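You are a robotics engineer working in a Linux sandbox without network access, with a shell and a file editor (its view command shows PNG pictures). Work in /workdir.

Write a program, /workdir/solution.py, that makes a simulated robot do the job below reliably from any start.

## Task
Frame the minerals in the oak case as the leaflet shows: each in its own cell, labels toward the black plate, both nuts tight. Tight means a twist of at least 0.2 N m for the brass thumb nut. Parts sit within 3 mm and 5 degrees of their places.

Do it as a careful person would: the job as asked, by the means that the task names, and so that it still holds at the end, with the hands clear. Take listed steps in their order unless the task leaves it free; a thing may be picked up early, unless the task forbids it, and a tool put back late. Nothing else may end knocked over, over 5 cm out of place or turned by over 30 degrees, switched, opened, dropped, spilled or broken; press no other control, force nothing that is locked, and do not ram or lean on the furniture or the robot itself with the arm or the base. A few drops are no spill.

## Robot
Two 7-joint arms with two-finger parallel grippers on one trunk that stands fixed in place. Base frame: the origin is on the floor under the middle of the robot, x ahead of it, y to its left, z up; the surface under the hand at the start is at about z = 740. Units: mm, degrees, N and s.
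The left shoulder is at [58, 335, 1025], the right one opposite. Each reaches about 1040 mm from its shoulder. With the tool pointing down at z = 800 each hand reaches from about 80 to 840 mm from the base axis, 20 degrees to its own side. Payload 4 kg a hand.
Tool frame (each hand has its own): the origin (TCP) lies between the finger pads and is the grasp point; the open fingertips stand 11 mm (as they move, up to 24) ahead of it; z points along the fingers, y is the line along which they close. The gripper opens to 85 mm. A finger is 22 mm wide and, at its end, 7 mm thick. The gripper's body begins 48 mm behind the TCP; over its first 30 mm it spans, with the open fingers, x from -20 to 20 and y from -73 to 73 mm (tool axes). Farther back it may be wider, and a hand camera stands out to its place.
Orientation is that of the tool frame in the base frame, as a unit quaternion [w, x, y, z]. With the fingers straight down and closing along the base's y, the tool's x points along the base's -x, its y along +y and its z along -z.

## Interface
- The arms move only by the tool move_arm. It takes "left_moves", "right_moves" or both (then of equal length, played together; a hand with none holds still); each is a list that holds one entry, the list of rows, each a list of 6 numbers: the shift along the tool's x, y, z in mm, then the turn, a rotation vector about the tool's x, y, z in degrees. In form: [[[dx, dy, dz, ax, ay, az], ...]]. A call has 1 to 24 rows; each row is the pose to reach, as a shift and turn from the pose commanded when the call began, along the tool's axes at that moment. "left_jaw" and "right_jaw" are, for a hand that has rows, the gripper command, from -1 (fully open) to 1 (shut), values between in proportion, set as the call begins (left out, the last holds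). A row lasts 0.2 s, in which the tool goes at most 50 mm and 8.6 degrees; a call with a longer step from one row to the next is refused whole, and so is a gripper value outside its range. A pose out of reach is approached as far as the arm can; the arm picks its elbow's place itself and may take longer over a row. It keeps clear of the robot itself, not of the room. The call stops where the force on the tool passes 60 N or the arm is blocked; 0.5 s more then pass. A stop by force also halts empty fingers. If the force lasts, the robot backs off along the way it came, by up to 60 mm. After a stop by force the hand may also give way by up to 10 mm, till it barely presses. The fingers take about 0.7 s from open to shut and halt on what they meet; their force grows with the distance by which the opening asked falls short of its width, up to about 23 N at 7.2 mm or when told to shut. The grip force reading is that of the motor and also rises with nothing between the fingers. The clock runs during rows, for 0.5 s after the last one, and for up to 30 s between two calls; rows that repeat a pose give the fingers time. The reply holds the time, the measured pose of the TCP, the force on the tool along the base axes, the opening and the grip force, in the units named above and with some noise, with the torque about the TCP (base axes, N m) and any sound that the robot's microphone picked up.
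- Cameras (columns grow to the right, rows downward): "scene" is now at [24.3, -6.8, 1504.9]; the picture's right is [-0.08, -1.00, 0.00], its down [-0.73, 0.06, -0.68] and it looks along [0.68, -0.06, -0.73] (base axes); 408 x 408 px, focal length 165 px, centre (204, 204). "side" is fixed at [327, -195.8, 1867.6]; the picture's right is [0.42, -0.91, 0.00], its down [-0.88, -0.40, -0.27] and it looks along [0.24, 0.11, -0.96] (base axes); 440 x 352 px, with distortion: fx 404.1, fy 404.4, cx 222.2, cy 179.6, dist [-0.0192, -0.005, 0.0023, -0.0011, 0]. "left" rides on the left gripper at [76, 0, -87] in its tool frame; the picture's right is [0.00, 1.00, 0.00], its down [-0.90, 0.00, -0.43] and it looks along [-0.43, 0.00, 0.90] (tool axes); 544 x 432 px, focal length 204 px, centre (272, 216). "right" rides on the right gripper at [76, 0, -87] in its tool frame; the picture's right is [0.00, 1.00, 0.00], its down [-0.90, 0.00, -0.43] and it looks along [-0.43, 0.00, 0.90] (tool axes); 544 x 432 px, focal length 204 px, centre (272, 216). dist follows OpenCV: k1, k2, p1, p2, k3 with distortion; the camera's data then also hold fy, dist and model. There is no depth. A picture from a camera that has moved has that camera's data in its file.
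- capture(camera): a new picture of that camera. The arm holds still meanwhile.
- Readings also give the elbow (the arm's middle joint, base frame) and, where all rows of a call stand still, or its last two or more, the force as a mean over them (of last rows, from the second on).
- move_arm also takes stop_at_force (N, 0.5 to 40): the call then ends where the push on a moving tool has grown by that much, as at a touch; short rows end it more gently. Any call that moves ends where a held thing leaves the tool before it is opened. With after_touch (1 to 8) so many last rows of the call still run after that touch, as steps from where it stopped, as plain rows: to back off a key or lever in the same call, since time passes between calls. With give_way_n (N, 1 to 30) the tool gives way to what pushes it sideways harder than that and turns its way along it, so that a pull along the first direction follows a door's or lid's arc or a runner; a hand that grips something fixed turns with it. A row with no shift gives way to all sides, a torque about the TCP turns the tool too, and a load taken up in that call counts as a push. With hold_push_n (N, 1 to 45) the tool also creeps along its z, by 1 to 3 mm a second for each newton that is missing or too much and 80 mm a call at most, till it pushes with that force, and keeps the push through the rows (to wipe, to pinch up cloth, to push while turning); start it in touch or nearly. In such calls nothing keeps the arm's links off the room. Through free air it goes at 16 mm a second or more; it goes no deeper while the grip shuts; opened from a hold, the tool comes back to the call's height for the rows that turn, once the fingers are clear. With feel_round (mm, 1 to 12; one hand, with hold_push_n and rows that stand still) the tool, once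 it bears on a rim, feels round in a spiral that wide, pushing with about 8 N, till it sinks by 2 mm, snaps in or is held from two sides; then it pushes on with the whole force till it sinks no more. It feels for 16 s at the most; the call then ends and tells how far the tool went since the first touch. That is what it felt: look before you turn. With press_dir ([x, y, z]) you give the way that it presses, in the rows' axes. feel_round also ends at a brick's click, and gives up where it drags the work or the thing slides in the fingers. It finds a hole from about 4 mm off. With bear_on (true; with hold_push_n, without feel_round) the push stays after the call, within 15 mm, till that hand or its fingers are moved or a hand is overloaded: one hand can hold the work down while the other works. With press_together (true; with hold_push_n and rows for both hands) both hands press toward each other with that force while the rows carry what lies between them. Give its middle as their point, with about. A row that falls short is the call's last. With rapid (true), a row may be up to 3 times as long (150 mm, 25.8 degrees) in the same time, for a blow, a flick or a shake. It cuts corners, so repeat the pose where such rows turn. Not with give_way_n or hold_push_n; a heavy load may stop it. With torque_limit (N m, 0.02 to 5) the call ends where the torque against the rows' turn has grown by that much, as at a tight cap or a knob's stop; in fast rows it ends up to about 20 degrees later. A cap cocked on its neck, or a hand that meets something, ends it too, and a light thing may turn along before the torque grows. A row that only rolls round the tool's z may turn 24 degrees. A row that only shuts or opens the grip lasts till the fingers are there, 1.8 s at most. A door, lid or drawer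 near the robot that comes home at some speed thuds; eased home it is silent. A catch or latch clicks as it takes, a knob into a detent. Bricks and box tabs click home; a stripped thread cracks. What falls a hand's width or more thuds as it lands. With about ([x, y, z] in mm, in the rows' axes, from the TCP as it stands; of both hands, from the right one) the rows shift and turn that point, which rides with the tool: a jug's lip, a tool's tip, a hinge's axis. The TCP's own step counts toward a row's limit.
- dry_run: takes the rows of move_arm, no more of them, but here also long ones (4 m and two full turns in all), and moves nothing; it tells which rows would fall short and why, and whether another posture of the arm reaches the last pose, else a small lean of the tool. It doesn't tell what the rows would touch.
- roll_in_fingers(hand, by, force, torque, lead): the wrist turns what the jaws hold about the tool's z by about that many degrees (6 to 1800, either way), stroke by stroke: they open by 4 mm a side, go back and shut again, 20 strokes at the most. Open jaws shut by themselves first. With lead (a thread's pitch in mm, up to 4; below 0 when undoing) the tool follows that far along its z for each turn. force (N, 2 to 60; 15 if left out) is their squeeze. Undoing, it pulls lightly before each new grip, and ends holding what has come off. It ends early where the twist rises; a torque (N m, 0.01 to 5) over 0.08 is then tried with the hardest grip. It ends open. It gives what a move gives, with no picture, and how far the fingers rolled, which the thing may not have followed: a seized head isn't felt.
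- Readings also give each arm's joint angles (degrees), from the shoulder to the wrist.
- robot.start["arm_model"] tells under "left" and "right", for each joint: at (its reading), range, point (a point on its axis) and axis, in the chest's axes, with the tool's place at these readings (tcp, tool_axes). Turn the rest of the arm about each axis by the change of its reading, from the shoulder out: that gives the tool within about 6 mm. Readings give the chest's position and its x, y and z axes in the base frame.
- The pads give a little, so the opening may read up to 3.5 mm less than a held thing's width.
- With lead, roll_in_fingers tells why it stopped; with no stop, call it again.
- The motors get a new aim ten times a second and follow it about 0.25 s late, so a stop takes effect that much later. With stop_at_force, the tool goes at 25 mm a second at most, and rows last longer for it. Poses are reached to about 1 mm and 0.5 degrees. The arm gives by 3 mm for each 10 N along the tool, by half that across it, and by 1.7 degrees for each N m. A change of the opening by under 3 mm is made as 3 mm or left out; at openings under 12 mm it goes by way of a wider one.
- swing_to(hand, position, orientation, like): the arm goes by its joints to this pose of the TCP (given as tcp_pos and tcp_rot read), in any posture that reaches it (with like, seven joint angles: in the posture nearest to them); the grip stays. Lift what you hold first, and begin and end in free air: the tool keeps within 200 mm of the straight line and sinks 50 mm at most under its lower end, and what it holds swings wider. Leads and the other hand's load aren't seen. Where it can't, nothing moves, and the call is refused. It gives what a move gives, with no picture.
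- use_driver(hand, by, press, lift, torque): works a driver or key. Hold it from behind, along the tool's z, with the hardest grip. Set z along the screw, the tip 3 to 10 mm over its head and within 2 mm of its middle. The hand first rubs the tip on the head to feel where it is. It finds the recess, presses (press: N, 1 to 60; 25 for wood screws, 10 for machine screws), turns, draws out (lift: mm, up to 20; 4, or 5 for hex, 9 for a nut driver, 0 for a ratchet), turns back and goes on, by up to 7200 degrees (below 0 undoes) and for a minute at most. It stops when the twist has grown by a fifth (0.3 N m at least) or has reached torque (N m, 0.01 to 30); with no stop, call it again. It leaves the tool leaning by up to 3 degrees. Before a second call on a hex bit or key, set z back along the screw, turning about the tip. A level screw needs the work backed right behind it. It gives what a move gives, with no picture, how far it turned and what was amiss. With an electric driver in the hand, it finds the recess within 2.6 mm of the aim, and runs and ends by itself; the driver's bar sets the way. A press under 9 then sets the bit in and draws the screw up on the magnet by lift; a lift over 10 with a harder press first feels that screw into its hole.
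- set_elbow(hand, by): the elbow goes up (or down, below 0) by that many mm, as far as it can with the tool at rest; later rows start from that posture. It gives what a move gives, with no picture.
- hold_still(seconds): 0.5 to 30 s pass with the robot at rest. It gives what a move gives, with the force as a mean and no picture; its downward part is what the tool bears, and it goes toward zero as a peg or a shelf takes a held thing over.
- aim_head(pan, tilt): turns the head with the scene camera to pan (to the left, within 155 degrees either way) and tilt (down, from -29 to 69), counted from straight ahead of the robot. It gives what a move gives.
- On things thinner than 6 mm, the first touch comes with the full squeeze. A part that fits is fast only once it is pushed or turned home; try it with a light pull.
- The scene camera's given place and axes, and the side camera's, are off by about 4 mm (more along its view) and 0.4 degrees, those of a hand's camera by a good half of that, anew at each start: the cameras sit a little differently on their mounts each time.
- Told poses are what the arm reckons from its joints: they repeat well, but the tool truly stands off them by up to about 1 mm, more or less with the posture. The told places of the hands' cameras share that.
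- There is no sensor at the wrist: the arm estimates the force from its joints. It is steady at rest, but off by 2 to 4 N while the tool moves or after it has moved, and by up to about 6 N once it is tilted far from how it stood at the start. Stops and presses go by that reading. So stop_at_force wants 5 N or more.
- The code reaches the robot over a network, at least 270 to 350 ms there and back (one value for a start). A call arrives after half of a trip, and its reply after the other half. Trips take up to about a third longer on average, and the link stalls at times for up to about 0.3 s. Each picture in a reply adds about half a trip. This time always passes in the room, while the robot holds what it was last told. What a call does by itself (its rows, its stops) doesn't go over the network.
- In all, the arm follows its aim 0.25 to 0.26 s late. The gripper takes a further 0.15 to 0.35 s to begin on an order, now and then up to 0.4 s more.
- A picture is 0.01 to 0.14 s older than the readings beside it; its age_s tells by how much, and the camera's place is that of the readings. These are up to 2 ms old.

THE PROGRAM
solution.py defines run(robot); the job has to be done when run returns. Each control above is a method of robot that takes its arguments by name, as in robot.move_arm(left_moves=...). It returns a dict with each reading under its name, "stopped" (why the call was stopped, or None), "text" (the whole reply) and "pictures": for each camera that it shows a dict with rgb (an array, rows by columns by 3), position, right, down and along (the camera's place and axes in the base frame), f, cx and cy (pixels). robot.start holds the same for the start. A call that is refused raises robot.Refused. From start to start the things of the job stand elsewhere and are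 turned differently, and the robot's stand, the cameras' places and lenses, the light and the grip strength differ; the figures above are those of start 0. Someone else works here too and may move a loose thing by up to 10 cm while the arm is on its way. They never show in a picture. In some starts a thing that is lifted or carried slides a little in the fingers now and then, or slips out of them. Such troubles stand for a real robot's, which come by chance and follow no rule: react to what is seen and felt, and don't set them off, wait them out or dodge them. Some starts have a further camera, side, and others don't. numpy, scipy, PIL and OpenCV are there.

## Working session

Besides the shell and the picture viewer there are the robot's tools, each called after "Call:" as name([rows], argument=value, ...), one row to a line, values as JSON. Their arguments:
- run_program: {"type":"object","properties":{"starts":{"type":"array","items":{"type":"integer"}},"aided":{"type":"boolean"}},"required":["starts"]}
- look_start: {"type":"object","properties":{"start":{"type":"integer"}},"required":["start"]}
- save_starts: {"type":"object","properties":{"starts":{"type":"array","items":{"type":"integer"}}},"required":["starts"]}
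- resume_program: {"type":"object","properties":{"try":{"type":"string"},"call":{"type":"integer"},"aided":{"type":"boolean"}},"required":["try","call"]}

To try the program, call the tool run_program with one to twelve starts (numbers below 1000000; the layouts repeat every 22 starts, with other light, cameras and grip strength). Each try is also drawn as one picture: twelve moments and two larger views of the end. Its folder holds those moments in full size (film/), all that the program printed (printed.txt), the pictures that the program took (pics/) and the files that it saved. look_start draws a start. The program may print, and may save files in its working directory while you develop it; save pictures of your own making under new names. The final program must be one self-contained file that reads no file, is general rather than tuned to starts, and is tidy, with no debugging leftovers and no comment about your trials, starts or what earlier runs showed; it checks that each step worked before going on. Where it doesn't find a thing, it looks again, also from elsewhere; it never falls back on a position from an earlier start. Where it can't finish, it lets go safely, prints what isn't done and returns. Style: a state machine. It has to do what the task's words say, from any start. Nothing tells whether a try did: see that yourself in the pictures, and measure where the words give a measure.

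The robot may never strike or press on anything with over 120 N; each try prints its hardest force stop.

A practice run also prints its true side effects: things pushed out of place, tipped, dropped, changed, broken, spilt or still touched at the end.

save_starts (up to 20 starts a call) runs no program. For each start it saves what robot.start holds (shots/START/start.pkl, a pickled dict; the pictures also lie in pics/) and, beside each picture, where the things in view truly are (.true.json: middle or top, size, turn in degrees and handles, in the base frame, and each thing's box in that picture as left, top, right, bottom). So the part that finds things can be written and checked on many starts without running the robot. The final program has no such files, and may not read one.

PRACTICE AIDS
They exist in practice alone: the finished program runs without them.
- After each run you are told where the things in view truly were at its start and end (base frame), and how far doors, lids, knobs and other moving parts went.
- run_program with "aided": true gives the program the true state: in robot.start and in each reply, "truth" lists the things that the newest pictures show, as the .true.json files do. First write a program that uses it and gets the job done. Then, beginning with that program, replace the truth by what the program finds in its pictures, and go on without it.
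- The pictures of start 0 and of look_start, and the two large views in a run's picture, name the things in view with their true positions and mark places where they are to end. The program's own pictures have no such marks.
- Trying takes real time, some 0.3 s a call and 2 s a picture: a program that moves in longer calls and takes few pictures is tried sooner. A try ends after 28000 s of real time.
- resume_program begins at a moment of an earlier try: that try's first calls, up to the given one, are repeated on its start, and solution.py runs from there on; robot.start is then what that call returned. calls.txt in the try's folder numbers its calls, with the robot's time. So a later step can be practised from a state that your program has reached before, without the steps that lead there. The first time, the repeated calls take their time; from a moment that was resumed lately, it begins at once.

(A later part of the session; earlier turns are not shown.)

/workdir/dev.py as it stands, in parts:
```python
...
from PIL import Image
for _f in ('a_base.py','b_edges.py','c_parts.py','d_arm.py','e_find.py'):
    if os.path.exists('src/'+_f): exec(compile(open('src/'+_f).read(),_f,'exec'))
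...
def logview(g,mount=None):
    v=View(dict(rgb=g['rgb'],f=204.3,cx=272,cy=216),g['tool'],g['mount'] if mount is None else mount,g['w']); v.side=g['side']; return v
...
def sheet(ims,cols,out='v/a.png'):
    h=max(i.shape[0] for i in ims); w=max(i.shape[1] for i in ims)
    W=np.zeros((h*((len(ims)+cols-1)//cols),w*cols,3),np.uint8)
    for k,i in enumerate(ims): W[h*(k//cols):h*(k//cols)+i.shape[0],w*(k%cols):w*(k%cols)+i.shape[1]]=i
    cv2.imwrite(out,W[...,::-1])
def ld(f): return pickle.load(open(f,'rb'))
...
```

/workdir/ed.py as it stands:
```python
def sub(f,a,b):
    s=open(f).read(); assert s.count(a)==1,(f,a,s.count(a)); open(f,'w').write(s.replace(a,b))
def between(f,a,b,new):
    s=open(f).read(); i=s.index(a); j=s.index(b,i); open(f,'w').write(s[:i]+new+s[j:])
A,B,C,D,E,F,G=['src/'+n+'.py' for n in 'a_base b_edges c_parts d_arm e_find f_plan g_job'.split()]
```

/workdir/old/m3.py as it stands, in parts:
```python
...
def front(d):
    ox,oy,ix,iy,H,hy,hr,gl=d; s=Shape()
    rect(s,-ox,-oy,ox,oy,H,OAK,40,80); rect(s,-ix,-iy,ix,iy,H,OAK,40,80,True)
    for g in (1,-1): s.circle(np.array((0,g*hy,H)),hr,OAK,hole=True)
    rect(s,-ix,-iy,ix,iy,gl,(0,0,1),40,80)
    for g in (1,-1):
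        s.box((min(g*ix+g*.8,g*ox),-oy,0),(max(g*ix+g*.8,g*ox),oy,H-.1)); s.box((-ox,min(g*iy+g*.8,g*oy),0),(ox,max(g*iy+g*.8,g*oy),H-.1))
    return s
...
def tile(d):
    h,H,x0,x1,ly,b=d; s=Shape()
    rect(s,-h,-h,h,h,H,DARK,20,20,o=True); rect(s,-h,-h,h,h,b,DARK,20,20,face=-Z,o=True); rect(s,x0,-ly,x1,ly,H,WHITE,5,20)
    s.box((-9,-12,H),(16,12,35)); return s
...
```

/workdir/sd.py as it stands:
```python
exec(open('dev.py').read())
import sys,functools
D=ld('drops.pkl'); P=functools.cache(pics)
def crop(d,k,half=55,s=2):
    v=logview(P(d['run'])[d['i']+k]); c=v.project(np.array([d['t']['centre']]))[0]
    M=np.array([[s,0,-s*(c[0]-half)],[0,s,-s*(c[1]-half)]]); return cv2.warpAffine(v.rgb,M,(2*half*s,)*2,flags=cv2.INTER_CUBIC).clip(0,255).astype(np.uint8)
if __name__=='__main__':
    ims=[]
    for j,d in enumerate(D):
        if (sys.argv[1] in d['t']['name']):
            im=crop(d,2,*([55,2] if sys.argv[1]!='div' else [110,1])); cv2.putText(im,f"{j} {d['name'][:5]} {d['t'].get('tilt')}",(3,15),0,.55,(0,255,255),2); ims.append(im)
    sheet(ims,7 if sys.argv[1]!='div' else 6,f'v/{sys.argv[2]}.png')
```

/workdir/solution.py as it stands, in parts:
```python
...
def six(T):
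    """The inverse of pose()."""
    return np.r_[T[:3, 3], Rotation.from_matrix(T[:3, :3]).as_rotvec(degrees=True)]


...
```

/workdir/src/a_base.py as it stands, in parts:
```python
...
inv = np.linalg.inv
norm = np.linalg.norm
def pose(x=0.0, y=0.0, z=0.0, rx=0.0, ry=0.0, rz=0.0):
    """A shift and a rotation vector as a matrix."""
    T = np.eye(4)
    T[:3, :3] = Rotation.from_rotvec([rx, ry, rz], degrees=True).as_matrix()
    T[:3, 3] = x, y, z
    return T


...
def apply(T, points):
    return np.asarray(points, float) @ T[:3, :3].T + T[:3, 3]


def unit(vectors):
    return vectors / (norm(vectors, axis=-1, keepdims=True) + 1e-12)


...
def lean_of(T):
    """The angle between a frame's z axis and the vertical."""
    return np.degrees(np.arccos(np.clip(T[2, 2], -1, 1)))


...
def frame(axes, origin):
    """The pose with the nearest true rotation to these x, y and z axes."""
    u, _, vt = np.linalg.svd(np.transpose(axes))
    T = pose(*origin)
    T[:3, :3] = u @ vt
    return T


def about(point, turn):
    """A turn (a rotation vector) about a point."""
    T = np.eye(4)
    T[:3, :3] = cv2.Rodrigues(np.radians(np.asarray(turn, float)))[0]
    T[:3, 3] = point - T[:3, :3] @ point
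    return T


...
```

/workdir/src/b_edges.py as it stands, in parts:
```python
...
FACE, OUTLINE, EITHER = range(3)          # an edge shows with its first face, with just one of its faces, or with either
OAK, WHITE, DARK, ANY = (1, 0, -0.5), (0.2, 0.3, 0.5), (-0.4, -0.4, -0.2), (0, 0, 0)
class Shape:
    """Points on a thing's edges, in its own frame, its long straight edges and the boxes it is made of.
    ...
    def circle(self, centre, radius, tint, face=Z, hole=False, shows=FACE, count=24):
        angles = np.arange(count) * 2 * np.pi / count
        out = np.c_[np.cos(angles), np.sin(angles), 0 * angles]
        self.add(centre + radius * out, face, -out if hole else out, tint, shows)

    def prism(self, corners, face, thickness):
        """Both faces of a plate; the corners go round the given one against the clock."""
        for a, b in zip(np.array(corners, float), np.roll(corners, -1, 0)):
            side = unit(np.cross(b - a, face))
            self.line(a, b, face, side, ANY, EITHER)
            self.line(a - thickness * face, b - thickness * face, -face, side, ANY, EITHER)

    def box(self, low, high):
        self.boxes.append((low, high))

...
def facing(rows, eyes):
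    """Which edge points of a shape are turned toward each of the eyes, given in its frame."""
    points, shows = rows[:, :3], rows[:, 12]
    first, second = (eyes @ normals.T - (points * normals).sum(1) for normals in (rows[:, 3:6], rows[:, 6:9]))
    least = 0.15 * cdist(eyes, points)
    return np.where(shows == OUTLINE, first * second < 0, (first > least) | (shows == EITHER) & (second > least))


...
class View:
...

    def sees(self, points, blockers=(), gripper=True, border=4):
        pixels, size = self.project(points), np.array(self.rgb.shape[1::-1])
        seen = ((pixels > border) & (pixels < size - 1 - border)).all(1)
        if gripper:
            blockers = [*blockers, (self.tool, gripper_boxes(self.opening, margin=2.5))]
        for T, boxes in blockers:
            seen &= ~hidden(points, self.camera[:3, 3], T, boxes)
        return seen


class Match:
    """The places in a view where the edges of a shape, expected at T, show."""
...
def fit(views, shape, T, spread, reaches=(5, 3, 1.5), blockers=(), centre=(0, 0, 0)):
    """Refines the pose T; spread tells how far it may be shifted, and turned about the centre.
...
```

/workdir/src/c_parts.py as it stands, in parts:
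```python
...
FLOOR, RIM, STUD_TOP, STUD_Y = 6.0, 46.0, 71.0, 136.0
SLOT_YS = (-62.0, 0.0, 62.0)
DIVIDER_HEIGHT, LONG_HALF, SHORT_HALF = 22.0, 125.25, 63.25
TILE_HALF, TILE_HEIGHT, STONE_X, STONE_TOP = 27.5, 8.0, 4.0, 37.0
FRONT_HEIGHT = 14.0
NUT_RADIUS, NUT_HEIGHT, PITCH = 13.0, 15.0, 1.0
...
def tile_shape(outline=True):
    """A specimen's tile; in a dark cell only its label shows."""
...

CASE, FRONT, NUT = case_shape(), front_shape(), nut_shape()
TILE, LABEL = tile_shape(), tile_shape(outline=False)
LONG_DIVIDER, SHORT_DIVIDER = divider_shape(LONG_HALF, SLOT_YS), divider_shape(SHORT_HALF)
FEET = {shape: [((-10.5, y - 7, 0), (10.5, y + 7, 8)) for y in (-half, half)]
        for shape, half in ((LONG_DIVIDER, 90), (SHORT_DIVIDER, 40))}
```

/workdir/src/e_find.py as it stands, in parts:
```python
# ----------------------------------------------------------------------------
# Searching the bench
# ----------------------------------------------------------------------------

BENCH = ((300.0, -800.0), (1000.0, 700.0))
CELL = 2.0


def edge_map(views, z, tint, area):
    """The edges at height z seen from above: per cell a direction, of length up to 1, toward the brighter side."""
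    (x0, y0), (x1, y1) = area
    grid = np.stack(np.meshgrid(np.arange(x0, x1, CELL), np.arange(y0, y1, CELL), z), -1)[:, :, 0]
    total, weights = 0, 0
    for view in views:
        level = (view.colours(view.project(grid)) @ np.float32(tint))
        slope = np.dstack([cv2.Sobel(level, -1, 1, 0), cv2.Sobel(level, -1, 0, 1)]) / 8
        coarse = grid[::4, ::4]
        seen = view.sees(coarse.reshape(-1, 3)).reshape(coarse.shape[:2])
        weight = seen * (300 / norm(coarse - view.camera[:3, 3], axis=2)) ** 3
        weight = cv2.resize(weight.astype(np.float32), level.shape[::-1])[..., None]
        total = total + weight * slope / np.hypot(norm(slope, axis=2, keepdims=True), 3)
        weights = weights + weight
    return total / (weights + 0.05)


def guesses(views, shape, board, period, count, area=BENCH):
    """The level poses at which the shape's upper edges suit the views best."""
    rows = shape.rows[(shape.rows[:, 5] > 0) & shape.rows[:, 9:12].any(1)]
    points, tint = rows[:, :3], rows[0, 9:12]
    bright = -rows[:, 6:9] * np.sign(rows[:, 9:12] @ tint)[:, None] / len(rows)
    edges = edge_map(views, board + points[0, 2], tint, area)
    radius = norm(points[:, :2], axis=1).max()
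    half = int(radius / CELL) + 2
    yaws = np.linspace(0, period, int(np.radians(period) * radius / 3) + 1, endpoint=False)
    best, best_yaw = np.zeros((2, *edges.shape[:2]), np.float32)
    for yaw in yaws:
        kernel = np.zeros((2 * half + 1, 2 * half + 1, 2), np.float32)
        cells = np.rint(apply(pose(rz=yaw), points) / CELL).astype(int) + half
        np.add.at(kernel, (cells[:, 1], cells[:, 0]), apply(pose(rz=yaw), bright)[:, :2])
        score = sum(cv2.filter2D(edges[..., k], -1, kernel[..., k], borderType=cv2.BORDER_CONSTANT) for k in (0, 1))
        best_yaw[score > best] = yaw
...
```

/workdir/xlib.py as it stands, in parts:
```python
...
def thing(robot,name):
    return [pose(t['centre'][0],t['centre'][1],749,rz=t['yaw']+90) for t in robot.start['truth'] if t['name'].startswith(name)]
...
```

View /workdir/v/a.png

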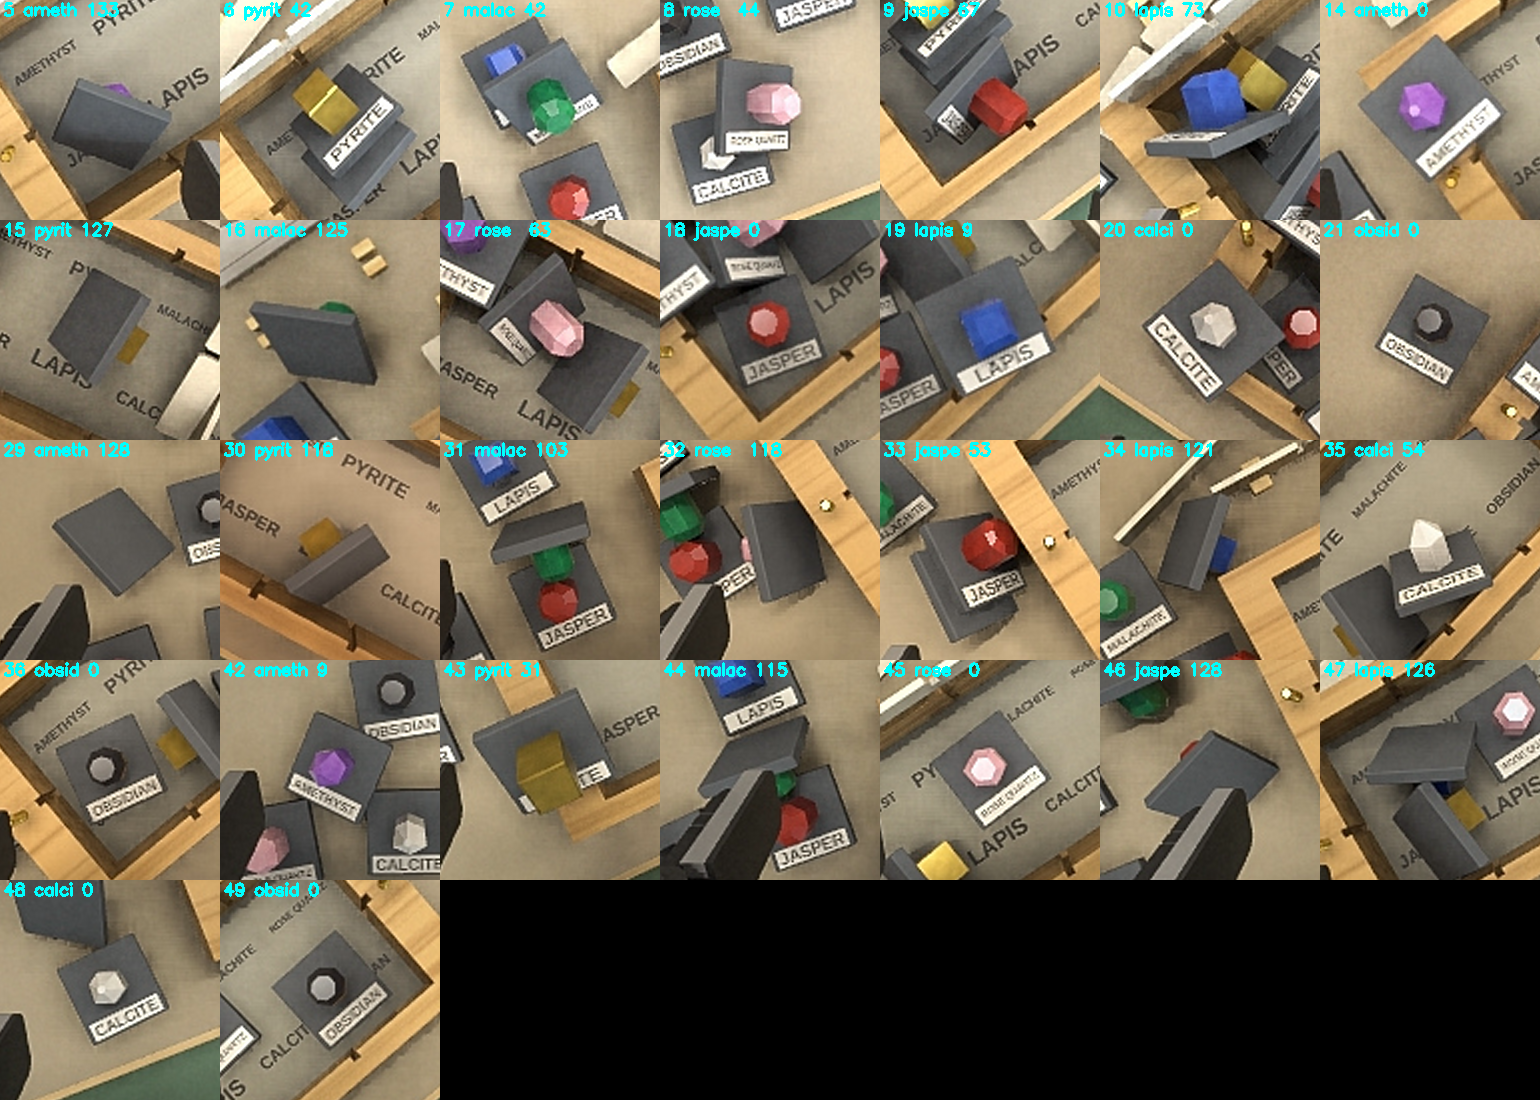

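View /workdir/v/b.png

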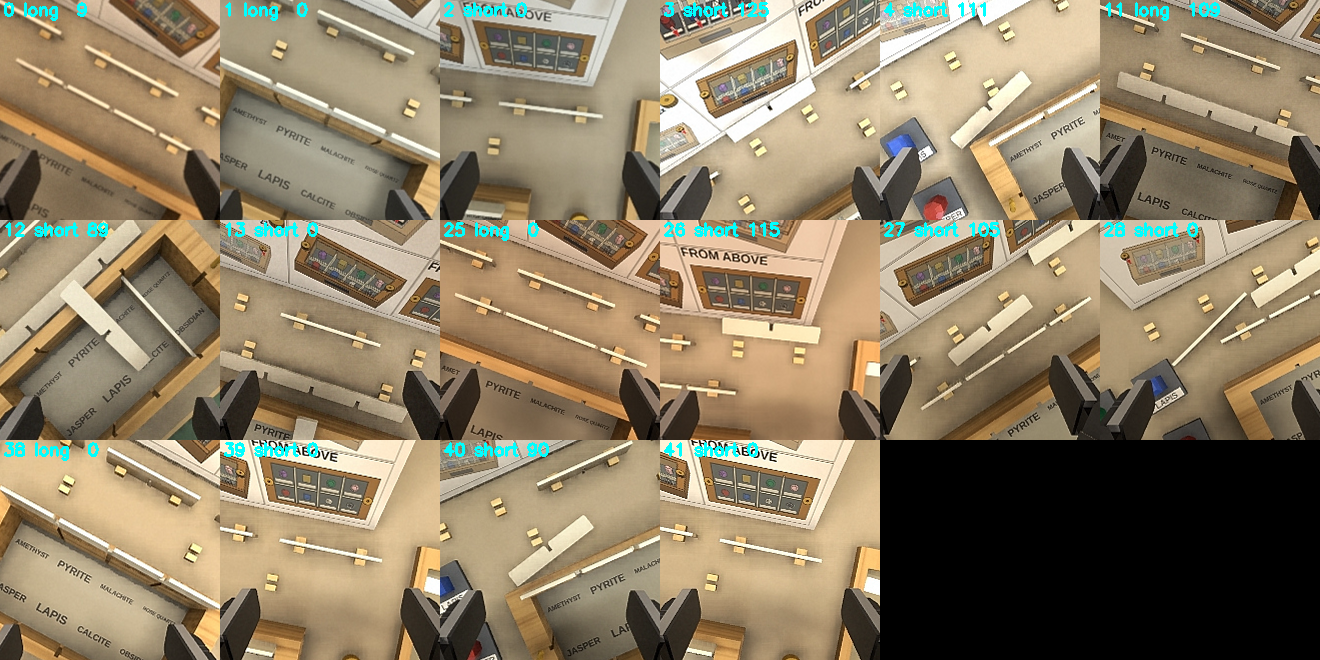

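```bash
cd /workdir && rm v/a.png v/b.png; cat > t.py <<'E'
from sd import *
ims=[crop(D[j],k,22,6) for j in (24,23) for k in range(5)]+[crop(D[j],k,66,2) for j in (4,) for k in range(5)]
sheet(ims,5)
E
python t.py
```

```text
(no output)
```

View /workdir/v/a.png

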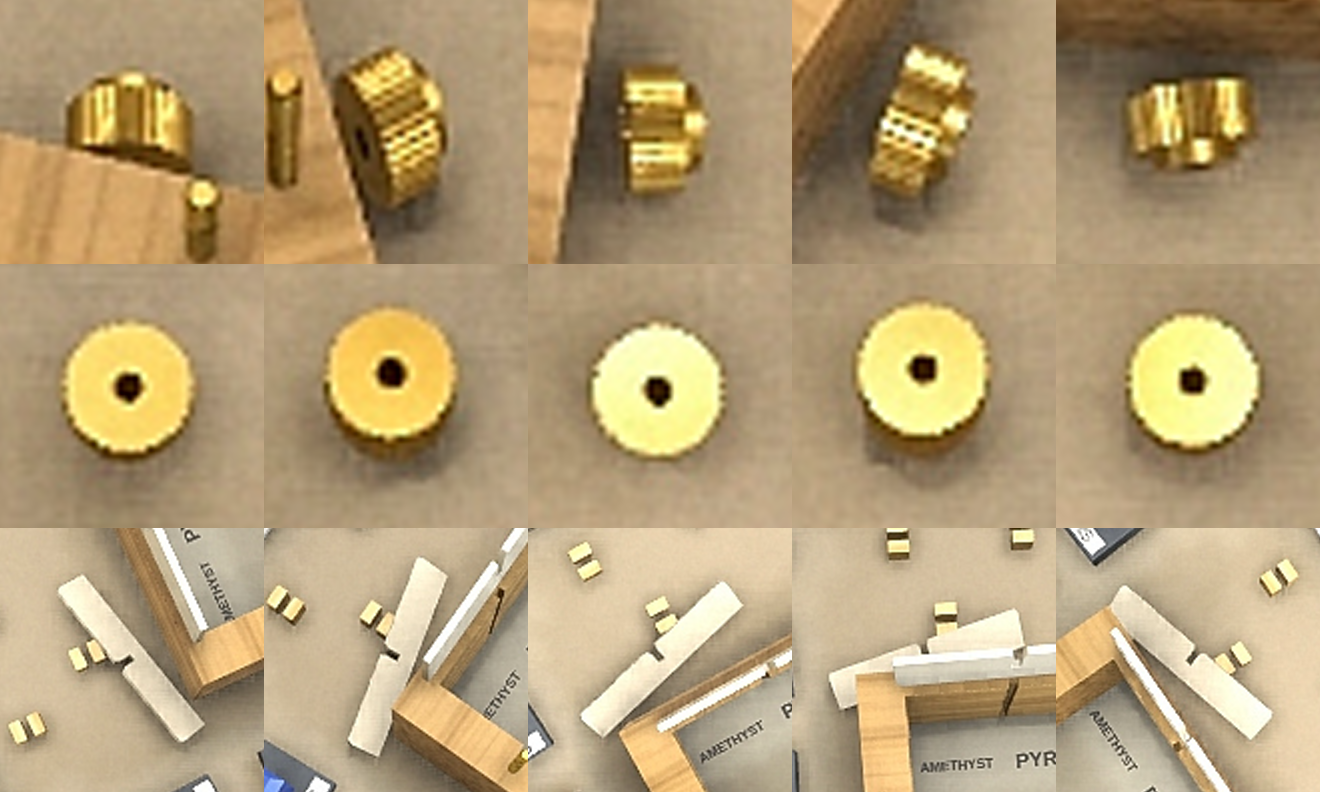

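```bash
cd /workdir && cat > t.py <<'E'
from ed import *
sub(B,'''    def sees(self, points,''','''    @functools.cached_property
    def grain(self):
        """Per pixel, twice the direction of the edge there as a vector of length up to 1."""
        blurred = cv2.GaussianBlur(self.rgb, (0, 0), 0.7)
        dx, dy = (cv2.Sobel(blurred, -1, *order) / 8 for order in ((1, 0), (0, 1)))
        xx, yy, xy = (cv2.GaussianBlur(product.mean(2), (0, 0), 0.7) for product in (dx * dx, dy * dy, dx * dy))
        return np.dstack([yy - xx, -2 * xy]) / (xx + yy + 12)[..., None]

    def support(self, points, along):
        """How well, up to 1, the picture bears out edges through points (n, 3, m) given in the camera's frame."""
        flat = points[:, :2] / points[:, 2:]
        dx, dy = np.moveaxis(along[:, :2] - flat * along[:, 2:], 1, 0)
        grain = cv2.remap(self.grain, *np.float32(np.moveaxis(self.f * flat + self.centre[:, None], 1, 0)), cv2.INTER_LINEAR)
        return (grain[..., 0] * (dx * dx - dy * dy) + grain[..., 1] * 2 * dx * dy) / (dx * dx + dy * dy + 1e-9)

    def sees(self, points,''')
sub(C,'''CASE, FRONT, NUT = case''','''def whole_divider(half, notches, edge):
    """A divider as it shows from any side; its notches open at the height of that edge."""
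    middle, other = DIVIDER_HEIGHT / 2, DIVIDER_HEIGHT - edge
    cuts = [(2, y + side, z) for y in notches for side, z in ((-3, edge), (-2.5, middle), (2.5, middle), (3, edge))]
    corners = [(2, -half, other), (2, -half, edge), *cuts, (2, half, edge), (2, half, other)]
    shape = Shape()
    shape.prism(corners[::-1] if edge else corners, X, 4)
    shape.box((-2, -half, 0), (2, half, DIVIDER_HEIGHT))
    return shape


def whole_tile():
    shape = tile_shape(outline=False)
    shape.prism([(x * TILE_HALF, y * TILE_HALF, TILE_HEIGHT) for x, y in ((-1, -1), (1, -1), (1, 1), (-1, 1))], Z, TILE_HEIGHT)
    return shape


def whole_nut():
    shape = Shape()
    for z, radius, face in ((NUT_HEIGHT, NUT_RADIUS, Z), (4, NUT_RADIUS, -Z), (0, 6.5, -Z)):
        shape.circle((0, 0, z), radius, ANY, face, shows=EITHER)
    for z, face in ((NUT_HEIGHT, Z), (0, -Z)):
        shape.circle((0, 0, z), 3, ANY, face, hole=True, count=12)
    shape.boxes = NUT.boxes
    return shape


CASE, FRONT, NUT = case''')
sub(C,'''FEET = {shape''','''WHOLE_LONG, WHOLE_SHORT = whole_divider(LONG_HALF, SLOT_YS, DIVIDER_HEIGHT), whole_divider(SHORT_HALF, [0], 0)
WHOLE_TILE, WHOLE_NUT = whole_tile(), whole_nut()
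LEAFLET = [((220 + 0.58 * z, -210, z), (400, 210, z + 10)) for z in range(0, 200, 10)]
FEET = {shape''')
open('src/e_fallen.py','w').write('''# ----------------------------------------------------------------------------
# Finding a part that may lie any way up
# ----------------------------------------------------------------------------

SCATTER = 170.0              # how far from where it fell a part is looked for


def inside(points, obstacles, margin):
    """Which points lie in one of the obstacles, or within the margin of it."""
    found = np.zeros(points.shape[:-1], bool)
    for T, boxes in obstacles:
        local = apply(inv(T), points)
        for low, high in np.asarray(boxes):
            found |= ((local > low - margin) & (local < high + margin)).all(-1)
    return found


def rank(views, shape, poses):
    """How well the shape suits the views at each of many poses."""
    rows = np.float32(shape.rows[::len(shape.rows) // 70 + 1])
    points, along = rows[:, :3].T, np.cross(rows[:, 3:6], rows[:, 6:9]).T
    scores = np.zeros(len(poses))
    for view, first in itertools.product(views, range(0, len(poses), 2000)):
        local = np.float32(inv(view.camera) @ poses[first:first + 2000])
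        turn, shift = local[:, :3, :3], local[:, :3, 3:]
        shown = facing(rows, -(turn * shift).sum(1))
        scores[first:first + 2000] += ((view.support(turn @ points + shift, turn @ along) - 0.25) * shown).sum(1)
    return scores / len(rows) / len(views)


def straight_edges(views, spot, obstacles):
    """The ends of straight edges near the spot on which the views agree, and which belong to no known thing."""
    rays, found = [], []
    for view in views:
        lines = np.concatenate([cv2.createLineSegmentDetector(scale=1.0, quant=1.2).detect(np.uint8(channel))[0]
                                for channel in cv2.split(cv2.GaussianBlur(view.rgb, (0, 0), 0.7))[::2]]).reshape(-1, 2, 2)
        flat = (lines[norm(lines[:, 0] - lines[:, 1], axis=1) > 12] - view.centre) / view.f
        rays.append(np.dstack([flat, np.ones(flat.shape[:2])]) @ view.camera[:3, :3].T)
    for (view, own), (other, crossing) in itertools.permutations(zip(views, rays), 2):
        eye, planes = view.camera[:3, 3], unit(np.cross(crossing[:, 0], crossing[:, 1]))
        depths = planes @ (other.camera[:3, 3] - eye) / (own @ planes.T + 1e-9)
        ends = eye + np.moveaxis(depths, 2, 0)[..., None] * own
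        middles = unit(ends.mean(2) - other.camera[:3, 3])
        between = ((middles - unit(crossing[:, :1])) * (middles - unit(crossing[:, 1:]))).sum(2) < 0
        near = (norm((ends.mean(2) - spot)[..., :2], axis=2) < SCATTER) & (np.abs(ends[..., 2] - spot[2] - 55) < 66).all(2)
        found.append(ends[between & near])
    ends = np.concatenate(found)
    points = np.linspace(ends[:, 0], ends[:, 1], 10, axis=1)
    keep = inside(points, obstacles, 2.5).mean(1) < 0.7
    ends, points = ends[keep], points[keep]
    scores = 0
    for view in views:
        local = apply(inv(view.camera), points).transpose(0, 2, 1)
        scores = scores + view.support(local, local[..., -1:] - local[..., :1]).mean(1) / len(views)
    weights = np.maximum(scores - 0.4, 0) * np.minimum(norm(ends[:, 0] - ends[:, 1], axis=1), 50)
    return ends[distinct(np.c_[ends.mean(1), np.abs(ends[:, 0] - ends[:, 1])], weights, 3, 100)]


def distinct(features, scores, apart, count):
    """The indices of up to count best scores above zero whose features lie apart."""
    chosen, scores = [], scores.copy()
    while len(chosen) < count and scores.max(initial=0) > 0:
        chosen.append(scores.argmax())
        scores[norm(features - features[chosen[-1]], axis=1) < apart] = 0
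    return chosen


def poses_along(edges, shape, random, count=150000):
    """Poses that lay one of the shape's long edges along one of the given ones."""
    seen, own = (np.asarray(lines)[random.integers(len(lines), size=count)] for lines in (edges, shape.lines))
    share = np.clip(random.uniform(-1, 2, (count, 1)), 0, 1)
    frames = np.tile(np.eye(4), (2, count, 1, 1))
    for T, ends in zip(frames, (seen, own)):
        along = unit(ends[:, 1] - ends[:, 0])
        across = unit(np.cross(along, random.normal(size=(count, 3))))
        T[:, :3] = np.dstack([along, across, np.cross(along, across), ends[:, 0] + share * (ends[:, 1] - ends[:, 0])])
    return frames[0] @ inv(frames[1])


def nut_poses(spot):
    """A nut upright or on its side, all round the spot, on the table, the board and the front."""
    steps = np.arange(-SCATTER, SCATTER, 3.0)
    shifts = np.array([(x, y, z, 0) for x in steps for y in steps for z in (-9, 0, RIM + 7, RIM + FRONT_HEIGHT)]) + (*spot, 0)
    ways = [pose(), *(pose(z=NUT_RADIUS, rz=yaw) @ pose(ry=90) for yaw in range(0, 180, 30))]
    return np.concatenate([way + shifts[:, :, None] * (0, 0, 0, 1) for way in ways])


def climb(views, shape, poses, random):
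    """Jogs each of the poses toward a better rank."""
    size = np.ptp(shape.rows[:, :3], axis=0).max()
    for step in (2.0, 1.5, 1.0, 0.7, 0.4):
        jogs = np.array([pose(), *(pose(*jog) for jog in random.normal(0, [step] * 3 + [130 * step / size] * 3, (30, 6)))])
        tried = poses[:, None] @ jogs
        scores = rank(views, shape, tried.reshape(-1, 4, 4)).reshape(len(poses), -1)
        poses = tried[np.arange(len(poses)), scores.argmax(1)]
    return poses, scores.max(1)


def twins(shape):
    """The turns that leave the box round a shape's edges as it is."""
    low, high = shape.rows[:, :3].min(0), shape.rows[:, :3].max(0)
    return [about((low + high) / 2, turn.as_rotvec(degrees=True)) for turn in Rotation.create_group("O")
            if np.allclose(np.abs(turn.apply(high - low)), high - low, atol=1)]


def locate(views, shape, spot, obstacles):
    """The poses near the spot at which the views show the shape, the clearest first."""
    random = np.random.default_rng(0)
    poses = poses_along(straight_edges(views, spot, obstacles), shape, random) if shape.lines else nut_poses(spot)
    poses, scores = climb(views, shape, poses[np.argsort(-rank(views, shape, poses))[:600]], random)
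    outline = np.array([apply(T, shape.rows[::3, :3]) for T in poses])
    scores[(inside(outline, obstacles, 1.5).mean(1) > 0.6) | (outline[..., 2].min(1) < spot[2] - 11)] = 0
    found = []
    for T in poses[distinct(outline.mean(1), scores, 3, 8)]:
        fits = [fit(views, shape, T @ twin, (2, 2, 2, 5, 5, 5), (2.5, 1.5), obstacles) for twin in twins(shape)]
        found += [((share - 0.3) * sum(Match(view, shape, T, 1.5, obstacles).expected for view in views), share, T) for T, share in fits]
    return sorted(found, key=lambda entry: -entry[0])


''')
import os; os.rename('src/e_fallen.py','src/e_tumbled.py')
sub('dev.py',"'e_find.py')","'e_find.py','e_tumbled.py')")
open('ed.py','a').write("\nT_='src/e_tumbled.py'\n")
E
python t.py; cat > tloc.py <<'E'
from sd import *
import time
def known(d):
    """obstacles from truth: level things other than the fallen one; other fallen ones as boxes"""
    K=ld(d['run']+'/kept.pkl')[1]; k=K[min(K)]; obs=[(k['case'],CASE.boxes),(k['case'],LEAFLET),*k['feet']]
    for t in d['all']:
        n=t['name']; sh=LONG_DIVIDER if 'long' in n else SHORT_DIVIDER if 'short' in n else FRONT if 'glazed' in n else NUT if 'nut' in n else TILE if n.endswith('specimen') else None
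        if t is d['t'] or sh is None: continue
        if not t.get('tilt'): obs.append((pose(*t['centre'][:2],t['foot_top_z'][0]-749+k['board'],rz=t['yaw']+90),sh.boxes))
    return obs,k['board']
if __name__=='__main__':
  ims=[]; R={}
  for j in (eval(sys.argv[1]) if sys.argv[1:] else range(len(D))):
    d=D[j]; n=d['t']['name']; sh=WHOLE_LONG if 'long' in n else WHOLE_SHORT if 'short' in n else FRONT if 'glazed' in n else WHOLE_NUT if 'nut' in n else WHOLE_TILE
    views=[logview(g) for g in P(d['run'])[d['i']:d['i']+5]]; obs,board=known(d); t0=time.time()
    r=locate(views,sh,np.r_[d['spot'],board],obs); c=(0,0,d['t']['size'][2]/2)
    def who(T):
        p=apply(T,c); t=min(d['all'],key=lambda t:norm(t['centre']-p)); return t,norm(t['centre']-p)
    r=[e for e in r if who(e[2])[0] is d['t'] or who(e[2])[1]>25 or not who(e[2])[0].get('tilt')]
    f=lambda e:f"{e[0]:.0f}/{e[1]:.2f} e{norm(apply(e[2],c)-d['t']['centre']):.1f} t{lean_of(e[2]):.0f}"
    ok=r and norm(apply(r[0][2],c)-d['t']['centre'])<3 and abs(lean_of(r[0][2])-d['t'].get('tilt',0))<5
    far=[e for e in r if norm(apply(e[2],c)-d['t']['centre'])>35]
    print(j,n[:5],d['t'].get('tilt'),'ok ' if ok else 'BAD',' | '.join(map(f,r[:2]+far[:1])),f'{time.time()-t0:.0f}s',flush=True)
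    if r: pickle.dump(r[0][2],open(f'/tmp/loc{j}.pkl','wb'))
E
export OMP_NUM_THREADS=1; (python tloc.py 'range(0,53,2)' > /tmp/a.txt 2>&1 & python tloc.py 'range(1,53,2)' >/tmp/b.txt 2>&1; wait); sort -n /tmp/a.txt /tmp/b.txt
```

```text
    r=locate(views,sh,np.r_[d['spot'],board],obs); c=(0,0,d['t']['size'][2]/2)
    r=locate(views,sh,np.r_[d['spot'],board],obs); c=(0,0,d['t']['size'][2]/2)
  File "/workdir/tloc.py", line 16, in <module>
  File "/workdir/tloc.py", line 16, in <module>
  File "b_edges.py", line 114, in support
  File "b_edges.py", line 114, in support
  File "e_tumbled.py", line 109, in locate
  File "e_tumbled.py", line 109, in locate
  File "e_tumbled.py", line 54, in straight_edges
  File "e_tumbled.py", line 54, in straight_edges
0 long  9 BAD 817/0.85 e0.5 t171 | 817/0.85 e0.5 t171 11s
Traceback (most recent call last):
Traceback (most recent call last):
cv2.error: OpenCV(4.12.0) /io/opencv/modules/imgproc/src/imgwarp.cpp:1713: error: (-215:Assertion failed) dst.cols < SHRT_MAX && dst.rows < SHRT_MAX && src.cols < SHRT_MAX && src.rows < SHRT_MAX in function 'remap'
cv2.error: OpenCV(4.12.0) /io/opencv/modules/imgproc/src/imgwarp.cpp:1713: error: (-215:Assertion failed) dst.cols < SHRT_MAX && dst.rows < SHRT_MAX && src.cols < SHRT_MAX && src.rows < SHRT_MAX in function 'remap'
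1 long  0 ok  923/0.95 e0.9 t1 | 923/0.95 e0.9 t1 | 369/0.59 e136.8 t127 11s
2 short 0 BAD 324/0.98 e163.0 t5 | 324/0.98 e163.0 t5 | 324/0.98 e163.0 t5 10s
3 short 125 ok  367/0.78 e1.8 t126 | 367/0.78 e1.8 t126 10s
4 short 111 ok  387/0.81 e1.5 t116 | 387/0.81 e1.5 t116 | 177/0.74 e129.9 t26 9s
5 ameth 133 BAD 279/0.72 e195.6 t1 | 277/0.72 e195.4 t1 | 279/0.72 e195.6 t1 11s
6 pyrit 42 ok  314/0.73 e2.4 t43 | 295/0.78 e180.8 t1 | 295/0.78 e180.8 t1 10s
7 malac 42 BAD 273/0.78 e116.4 t0 | 268/0.78 e116.3 t0 | 273/0.78 e116.4 t0 9s
8 rose  44 BAD 295/0.84 e83.3 t3 | 276/0.71 e1.4 t44 | 295/0.84 e83.3 t3 9s
9 jaspe 67 ok  332/0.80 e1.5 t67 | 249/0.67 e2.5 t67 | 182/0.73 e200.5 t135 9s
10 lapis 73 BAD 293/0.77 e131.3 t1 | 291/0.76 e131.3 t1 | 293/0.77 e131.3 t1 10s
11 long  109 ok  819/0.88 e0.9 t108 | 819/0.88 e0.9 t108 12s
12 short 89 ok  402/0.85 e1.2 t88 | 402/0.85 e1.2 t88 | 278/0.92 e110.4 t72 8s
14 ameth 0 BAD 341/0.78 e134.3 t1 | 341/0.81 e0.9 t1 | 341/0.78 e134.3 t1 11s
16 malac 125 BAD 365/0.82 e74.3 t1 | 364/0.82 e74.3 t1 | 365/0.82 e74.3 t1 11s
18 jaspe 0 BAD 297/0.74 e83.1 t1 | 249/0.73 e0.9 t3 | 297/0.74 e83.1 t1 10s
20 calci 0 ok  357/0.84 e0.8 t1 | 346/0.82 e0.7 t1 | 178/0.65 e102.3 t172 9s
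22 glaze 0 ok  2049/0.96 e0.5 t0 | 2049/0.96 e0.5 t0 9s
24 brass 90 BAD 144/0.99 e74.3 t1 | 144/0.99 e74.3 t1 | 144/0.99 e74.3 t1 8s
```

```bash
cd /workdir && cat > t.py <<'E'
from ed import *
sub(T_,'''    ends = np.concatenate(found)
    points = np.linspace(ends[:, 0], ends[:, 1], 10, axis=1)
    keep = inside(points, obstacles, 2.5).mean(1) < 0.7
    ends, points = ends[keep], points[keep]
    scores = 0
    for view in views:
        local = apply(inv(view.camera), points).transpose(0, 2, 1)
        scores = scores + view.support(local, local[..., -1:] - local[..., :1]).mean(1) / len(views)
    weights = np.maximum(scores - 0.4, 0) * np.minimum(norm(ends[:, 0] - ends[:, 1], axis=1), 50)
''','''    ends, scores = np.concatenate(found), 0
    points = np.linspace(ends[:, 0], ends[:, 1], 10, axis=1)
    for view in views:
        batches = np.array_split(apply(inv(view.camera), points).transpose(0, 2, 1), len(ends) // 20000 + 1)
        scores = scores + np.concatenate([view.support(local, local[..., -1:] - local[..., :1]) for local in batches]).mean(1)
    weights = (scores / len(views) - 0.4) * np.minimum(norm(ends[:, 0] - ends[:, 1], axis=1), 50)
    weights[weights > 0] *= inside(points[weights > 0], obstacles, 2.5).mean(1) < 0.7
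''')
between(T_,'def locate(','\n\n\n','''def locate(views, shape, spot, obstacles):
    """The poses near the spot at which the views show the shape, the clearest first."""
    def possible(poses):
        points = (poses[:, :3, :3] @ shape.rows[::3, :3].T + poses[:, :3, 3:]).transpose(0, 2, 1)
        return (inside(points, obstacles, 1.5).mean(1) < 0.5) & (points[..., 2].min(1) > spot[2] - 11)

    random, middle = np.random.default_rng(0), np.r_[shape.rows[:, :3].mean(0), 1]
    poses = poses_along(straight_edges(views, spot, obstacles), shape, random) if shape.lines else nut_poses(spot)
    poses = poses[np.argsort(-rank(views, shape, poses))[:3000]]
    poses, scores = climb(views, shape, poses[possible(poses)][:600], random)
    found = []
    for T, twin in itertools.product(poses[distinct(poses @ middle, scores * possible(poses), 3, 8)], twins(shape)):
        T, share = fit(views, shape, T @ twin, (2, 2, 2, 5, 5, 5), (2.5, 1.5), obstacles)
        if possible(T[None]):
            count = sum(Match(view, shape, T, 1.5, obstacles).expected for view in views)
            found.append(((share - (0.4 if lean_of(T) > 150 else 0.3)) * count, share, T))
    return sorted(found, key=lambda entry: -entry[0])''')
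sub('tloc.py',"' | '.join(map(f,r[:2]+far[:1]))","' | '.join(map(f,r[:1]+[e for e in r if e[2][:3,2]@r[0][2][:3,2]<.9][:1]+far[:1]))")
E
python t.py; cat > tl.sh <<'E'
export OMP_NUM_THREADS=1; N=$(python -c "import pickle;print(len(pickle.load(open('drops.pkl','rb'))))"); (python tloc.py "range(${1:-0},$N,2)" > /tmp/a.txt 2>&1 & python tloc.py "range(${1:-0}+1,$N,2)" >/tmp/b.txt 2>&1; wait); sort -n /tmp/a.txt /tmp/b.txt
E
sh tl.sh
```

```text
0 long  9 ok  810/0.86 e0.3 t9 | 664/0.85 e0.7 t171 12s
1 long  0 ok  923/0.95 e0.9 t1 | 753/0.91 e0.8 t179 | -26/0.38 e213.2 t159 11s
2 short 0 BAD 203/0.66 e186.4 t18 | 131/0.63 e186.5 t163 | 203/0.66 e186.4 t18 7s
3 short 125 ok  367/0.78 e1.8 t126 | 353/0.75 e1.8 t54 9s
4 short 111 ok  387/0.81 e1.5 t116 | 354/0.85 e1.8 t70 | 138/0.51 e123.5 t17 9s
5 ameth 133 BAD 191/0.58 e195.2 t7 | 107/0.69 e156.9 t176 | 191/0.58 e195.2 t7 9s
6 pyrit 42 ok  314/0.73 e2.4 t43 | 166/0.62 e179.9 t4 | 166/0.62 e179.9 t4 10s
7 malac 42 BAD 134/0.74 e71.2 t175 | 134/0.74 e71.2 t175 9s
8 rose  44 ok  276/0.71 e1.4 t44 | 232/0.72 e29.2 t136 | 133/0.63 e163.2 t135 9s
9 jaspe 67 ok  332/0.80 e1.5 t67 | 182/0.72 e200.4 t135 | 182/0.72 e200.4 t135 9s
10 lapis 73 BAD 127/0.54 e129.8 t3 | 98/0.74 e143.5 t172 | 127/0.54 e129.8 t3 9s
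11 long  109 ok  968/0.98 e1.0 t107 | 802/0.88 e1.1 t74 11s
12 short 89 ok  402/0.85 e1.2 t88 | 382/0.81 e1.1 t92 | 278/0.92 e110.4 t72 7s
13 short 0 BAD 377/0.78 e97.5 t72 | 356/0.76 e97.5 t108 | 377/0.78 e97.5 t72 10s
14 ameth 0 ok  341/0.81 e0.9 t1 | 182/0.74 e28.8 t176 9s
15 pyrit 127 ok  350/0.91 e0.9 t126 | 275/0.77 e25.9 t54 | 117/0.53 e111.5 t57 10s
16 malac 125 BAD  9s
17 rose  63 ok  306/0.73 e0.8 t65 | 210/0.65 e28.0 t115 | 66/0.46 e68.9 t17 9s
18 jaspe 0 ok  249/0.73 e0.9 t3 | 142/0.54 e58.1 t130 | 142/0.54 e58.1 t130 8s
19 lapis 9 ok  298/0.75 e0.4 t8 | 171/0.60 e104.8 t130 | 171/0.60 e104.8 t130 9s
20 calci 0 ok  346/0.82 e0.7 t1 | 158/0.58 e106.9 t130 | 158/0.58 e106.9 t130 9s
21 obsid 0 ok  364/0.82 e0.8 t1 | 207/0.79 e29.6 t173 | 116/0.67 e182.7 t170 9s
22 glaze 0 ok  2049/0.96 e0.5 t0 | -0/0.00 e13.3 t180 10s
23 brass 0 BAD 145/0.96 e76.7 t2 | 84/0.66 e3.6 t177 | 145/0.96 e76.7 t2 7s
24 brass 90 BAD 143/0.98 e74.1 t1 | 70/0.62 e74.3 t179 | 143/0.98 e74.1 t1 7s
25 long  0 ok  775/0.94 e0.5 t0 | 647/0.92 e0.6 t180 12s
26 short 115 ok  527/0.99 e1.4 t117 | 501/0.95 e1.5 t63 10s
27 short 105 ok  457/0.98 e1.0 t103 | 435/0.95 e1.0 t76 10s
28 short 0 ok  463/0.93 e1.0 t0 | 368/0.91 e1.0 t180 9s
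29 ameth 128 BAD 153/0.57 e157.4 t13 | 148/0.83 e120.2 t175 | 153/0.57 e157.4 t13 7s
30 pyrit 118 BAD 66/0.43 e145.1 t130 | 65/0.43 e163.5 t49 | 66/0.43 e145.1 t130 9s
31 malac 103 ok  227/0.78 e0.6 t103 | 202/0.71 e27.7 t77 | 123/0.59 e97.6 t11 9s
32 rose  118 BAD 114/0.54 e181.2 t75 | 111/0.54 e167.5 t105 | 114/0.54 e181.2 t75 9s
33 jaspe 53 ok  242/0.63 e0.5 t52 9s
34 lapis 121 BAD 151/0.87 e75.2 t175 | 91/0.45 e71.5 t14 | 151/0.87 e75.2 t175 9s
35 calci 54 ok  348/0.82 e1.0 t55 | 269/0.79 e29.3 t125 | 65/0.45 e101.1 t108 10s
36 obsid 0 ok  340/0.79 e0.7 t2 | 252/0.80 e104.5 t124 | 252/0.80 e104.5 t124 10s
37 glaze 19 ok  1440/0.87 e0.7 t19 | -0/0.00 e14.1 t161 11s
38 long  0 ok  768/0.96 e0.1 t1 | 622/0.90 e3.4 t179 11s
39 short 0 ok  467/0.95 e1.1 t0 | 368/0.92 e1.0 t180 | 273/0.61 e43.6 t3 10s
40 short 90 ok  389/0.98 e0.9 t91 | 362/0.94 e0.9 t89 9s
41 short 0 ok  450/0.95 e1.2 t0 | 356/0.92 e1.0 t180 | 277/0.62 e46.2 t5 9s
42 ameth 9 ok  289/0.74 e0.5 t9 | 187/0.76 e29.4 t171 8s
43 pyrit 31 BAD 96/0.49 e170.4 t12 | 49/0.54 e184.0 t167 | 96/0.49 e170.4 t12 9s
44 malac 115 BAD 158/0.78 e66.1 t172 | 77/0.47 e58.9 t13 | 158/0.78 e66.1 t172 8s
45 rose  0 ok  316/0.76 e0.5 t1 | 220/0.80 e29.0 t175 10s
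46 jaspe 128 ok  274/0.79 e0.3 t127 | 245/0.75 e120.1 t58 | 245/0.75 e120.1 t58 9s
47 lapis 126 BAD 138/0.75 e69.6 t168 | 113/0.51 e75.9 t5 | 138/0.75 e69.6 t168 9s
48 calci 0 ok  352/0.81 e0.7 t2 | 268/0.71 e55.1 t50 | 268/0.71 e55.1 t50 9s
49 obsid 0 ok  257/0.73 e0.7 t1 | 121/0.64 e29.7 t174 10s
50 glaze 0 ok  1942/0.93 e0.8 t0 | -0/0.00 e13.8 t180 10s
51 brass 0 ok  145/0.99 e0.8 t1 | 81/0.65 e4.1 t179 | 141/0.93 e74.7 t1 7s
52 brass 0 ok  140/0.98 e1.1 t1 | 69/0.94 e204.6 t78 | 69/0.94 e204.6 t78 7s
```

```bash
cd /workdir && cat > t.py <<'E'
from tloc import *
for j in (2,5,7,10,13,16,29,30,32,34,43,44,47):
    d=D[j]; sh=WHOLE_TILE if 'spec' in d['t']['name'] else WHOLE_SHORT; views=[logview(g) for g in P(d['run'])[d['i']:d['i']+5]]; obs,board=known(d); c=np.array(d['t']['centre'])
    E=straight_edges(views,np.r_[d['spot'],board],obs); near=np.flatnonzero(norm(E.mean(1)-c,axis=1)<42)
    rnd=np.random.default_rng(0); Q=poses_along(E,sh,rnd); s=rank(views,sh,Q); o=np.argsort(-s); e=norm((Q@(0,0,d['t']['size'][2]/2,1))[:,:3]-c,axis=1)[o]
    k=np.flatnonzero(e<5)
    print(j,len(E),near[:10],'first true rank',k[:3],s[o][k[:1]],'top',s[o][[0,600,3000]],'seen',[int(v.sees(c[None],obs)[0]) for v in views],'nobs',len(obs))
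    if j==16:
        C=obs[0][0]
        for q in E[:12]: print(apply(inv(C),q).round(1).ravel())
        print([six(inv(C)@T)[[0,1,2,5]].round(1) for T,b in obs[6:]])
E
python t.py
```

```text
2 100 [ 0  1  2  3  4  6 12 15 16 17] first true rank [13 14 28] [0.32] top [0.33 0.28 0.25] seen [1, 1, 1, 1, 1] nobs 20
5 100 [76 78 88 89] first true rank [327 331 359] [0.22] top [0.43 0.19 0.1 ] seen [1, 1, 1, 1, 1] nobs 18
7 100 [66] first true rank [249 692 749] [0.24] top [0.4  0.2  0.11] seen [1, 1, 1, 1, 1] nobs 16
10 100 [46 54 66 73 79 81 82 84 88 94] first true rank [38 52 55] [0.28] top [0.42 0.16 0.1 ] seen [1, 1, 1, 1, 1] nobs 14
13 100 [ 0  1  8 10 15 16 17 18 19 21] first true rank [190 209 217] [0.32] top [0.41 0.29 0.25] seen [1, 1, 1, 1, 1] nobs 17
16 100 [89] first true rank [118 120 134] [0.24] top [0.41 0.16 0.08] seen [1, 1, 1, 1, 1] nobs 16
[ 15.6 -38.4  28.2 -38.1 -37.4   9.4]
[ 15.7 -38.   29.  -36.8 -35.5  13.2]
[ 14.5 -36.8  30.8 -39.4 -37.2   9.1]
[112.4 -25.9  12.8 112.4  89.2  13.4]
[ 15.3 -39.4  26.2 -38.6 -36.2  11.2]
[ 16.1 -36.5  31.9 -36.9 -35.6  13. ]
[71.5 68.6 49.6 72.5 19.8 48.2]
[113.9 -28.6   9.8 113.9  87.9  10.4]
[ 93.1  46.6  -7.   92.9 -20.9  -6.9]
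[115.4 -31.3   6.8 115.8  86.1   6.6]
[112.5 -65.4  12.9 112.7 100.5  12.8]
[93.1 53.  -7.  92.9 -2.3 -6.9]
[array([ -1.2, -61.9,   6. , -90.1]), array([ 33.9, 125.7,  46. ,   6.9]), array([-64.4, 401.2,  -0. ,   4.9]), array([ 23.3, 224.5,  -0. ,  -2.1]), array([111.4, 224.9,  -0. ,   3.9]), array([-65. , 313.2,  -0. ,  -5.1]), array([ 23. , 312.5,  -0. ,   0.9]), array([  59.2, -345. ,   -0. ,   89.9]), array([ -35.8, -215.5,   -0. ,   -0.1]), array([  39.2, -215.3,   -0. ,   -0.1])]
29 100 [ 6 19 29 46 62 63 88 98] first true rank [518 532 542] [0.26] top [0.45 0.26 0.18] seen [1, 1, 1, 1, 1] nobs 18
30 100 [] first true rank [] [] top [0.32 0.12 0.09] seen [1, 1, 1, 1, 1] nobs 17
32 100 [] first true rank [] [] top [0.21 0.14 0.09] seen [1, 1, 1, 1, 1] nobs 15
34 100 [ 8 31 54 56 58 71 85 86 96] first true rank [ 92 107 127] [0.21] top [0.37 0.14 0.09] seen [1, 1, 1, 1, 1] nobs 14
43 100 [] first true rank [] [] top [0.44 0.12 0.08] seen [1, 1, 1, 1, 1] nobs 17
44 100 [33 39 50 57 60 73 83 89 95] first true rank [687 796 942] [0.17] top [0.43 0.17 0.11] seen [1, 1, 0, 1, 1] nobs 16
47 100 [] first true rank [] [] top [0.33 0.13 0.09] seen [1, 1, 1, 1, 1] nobs 13
```

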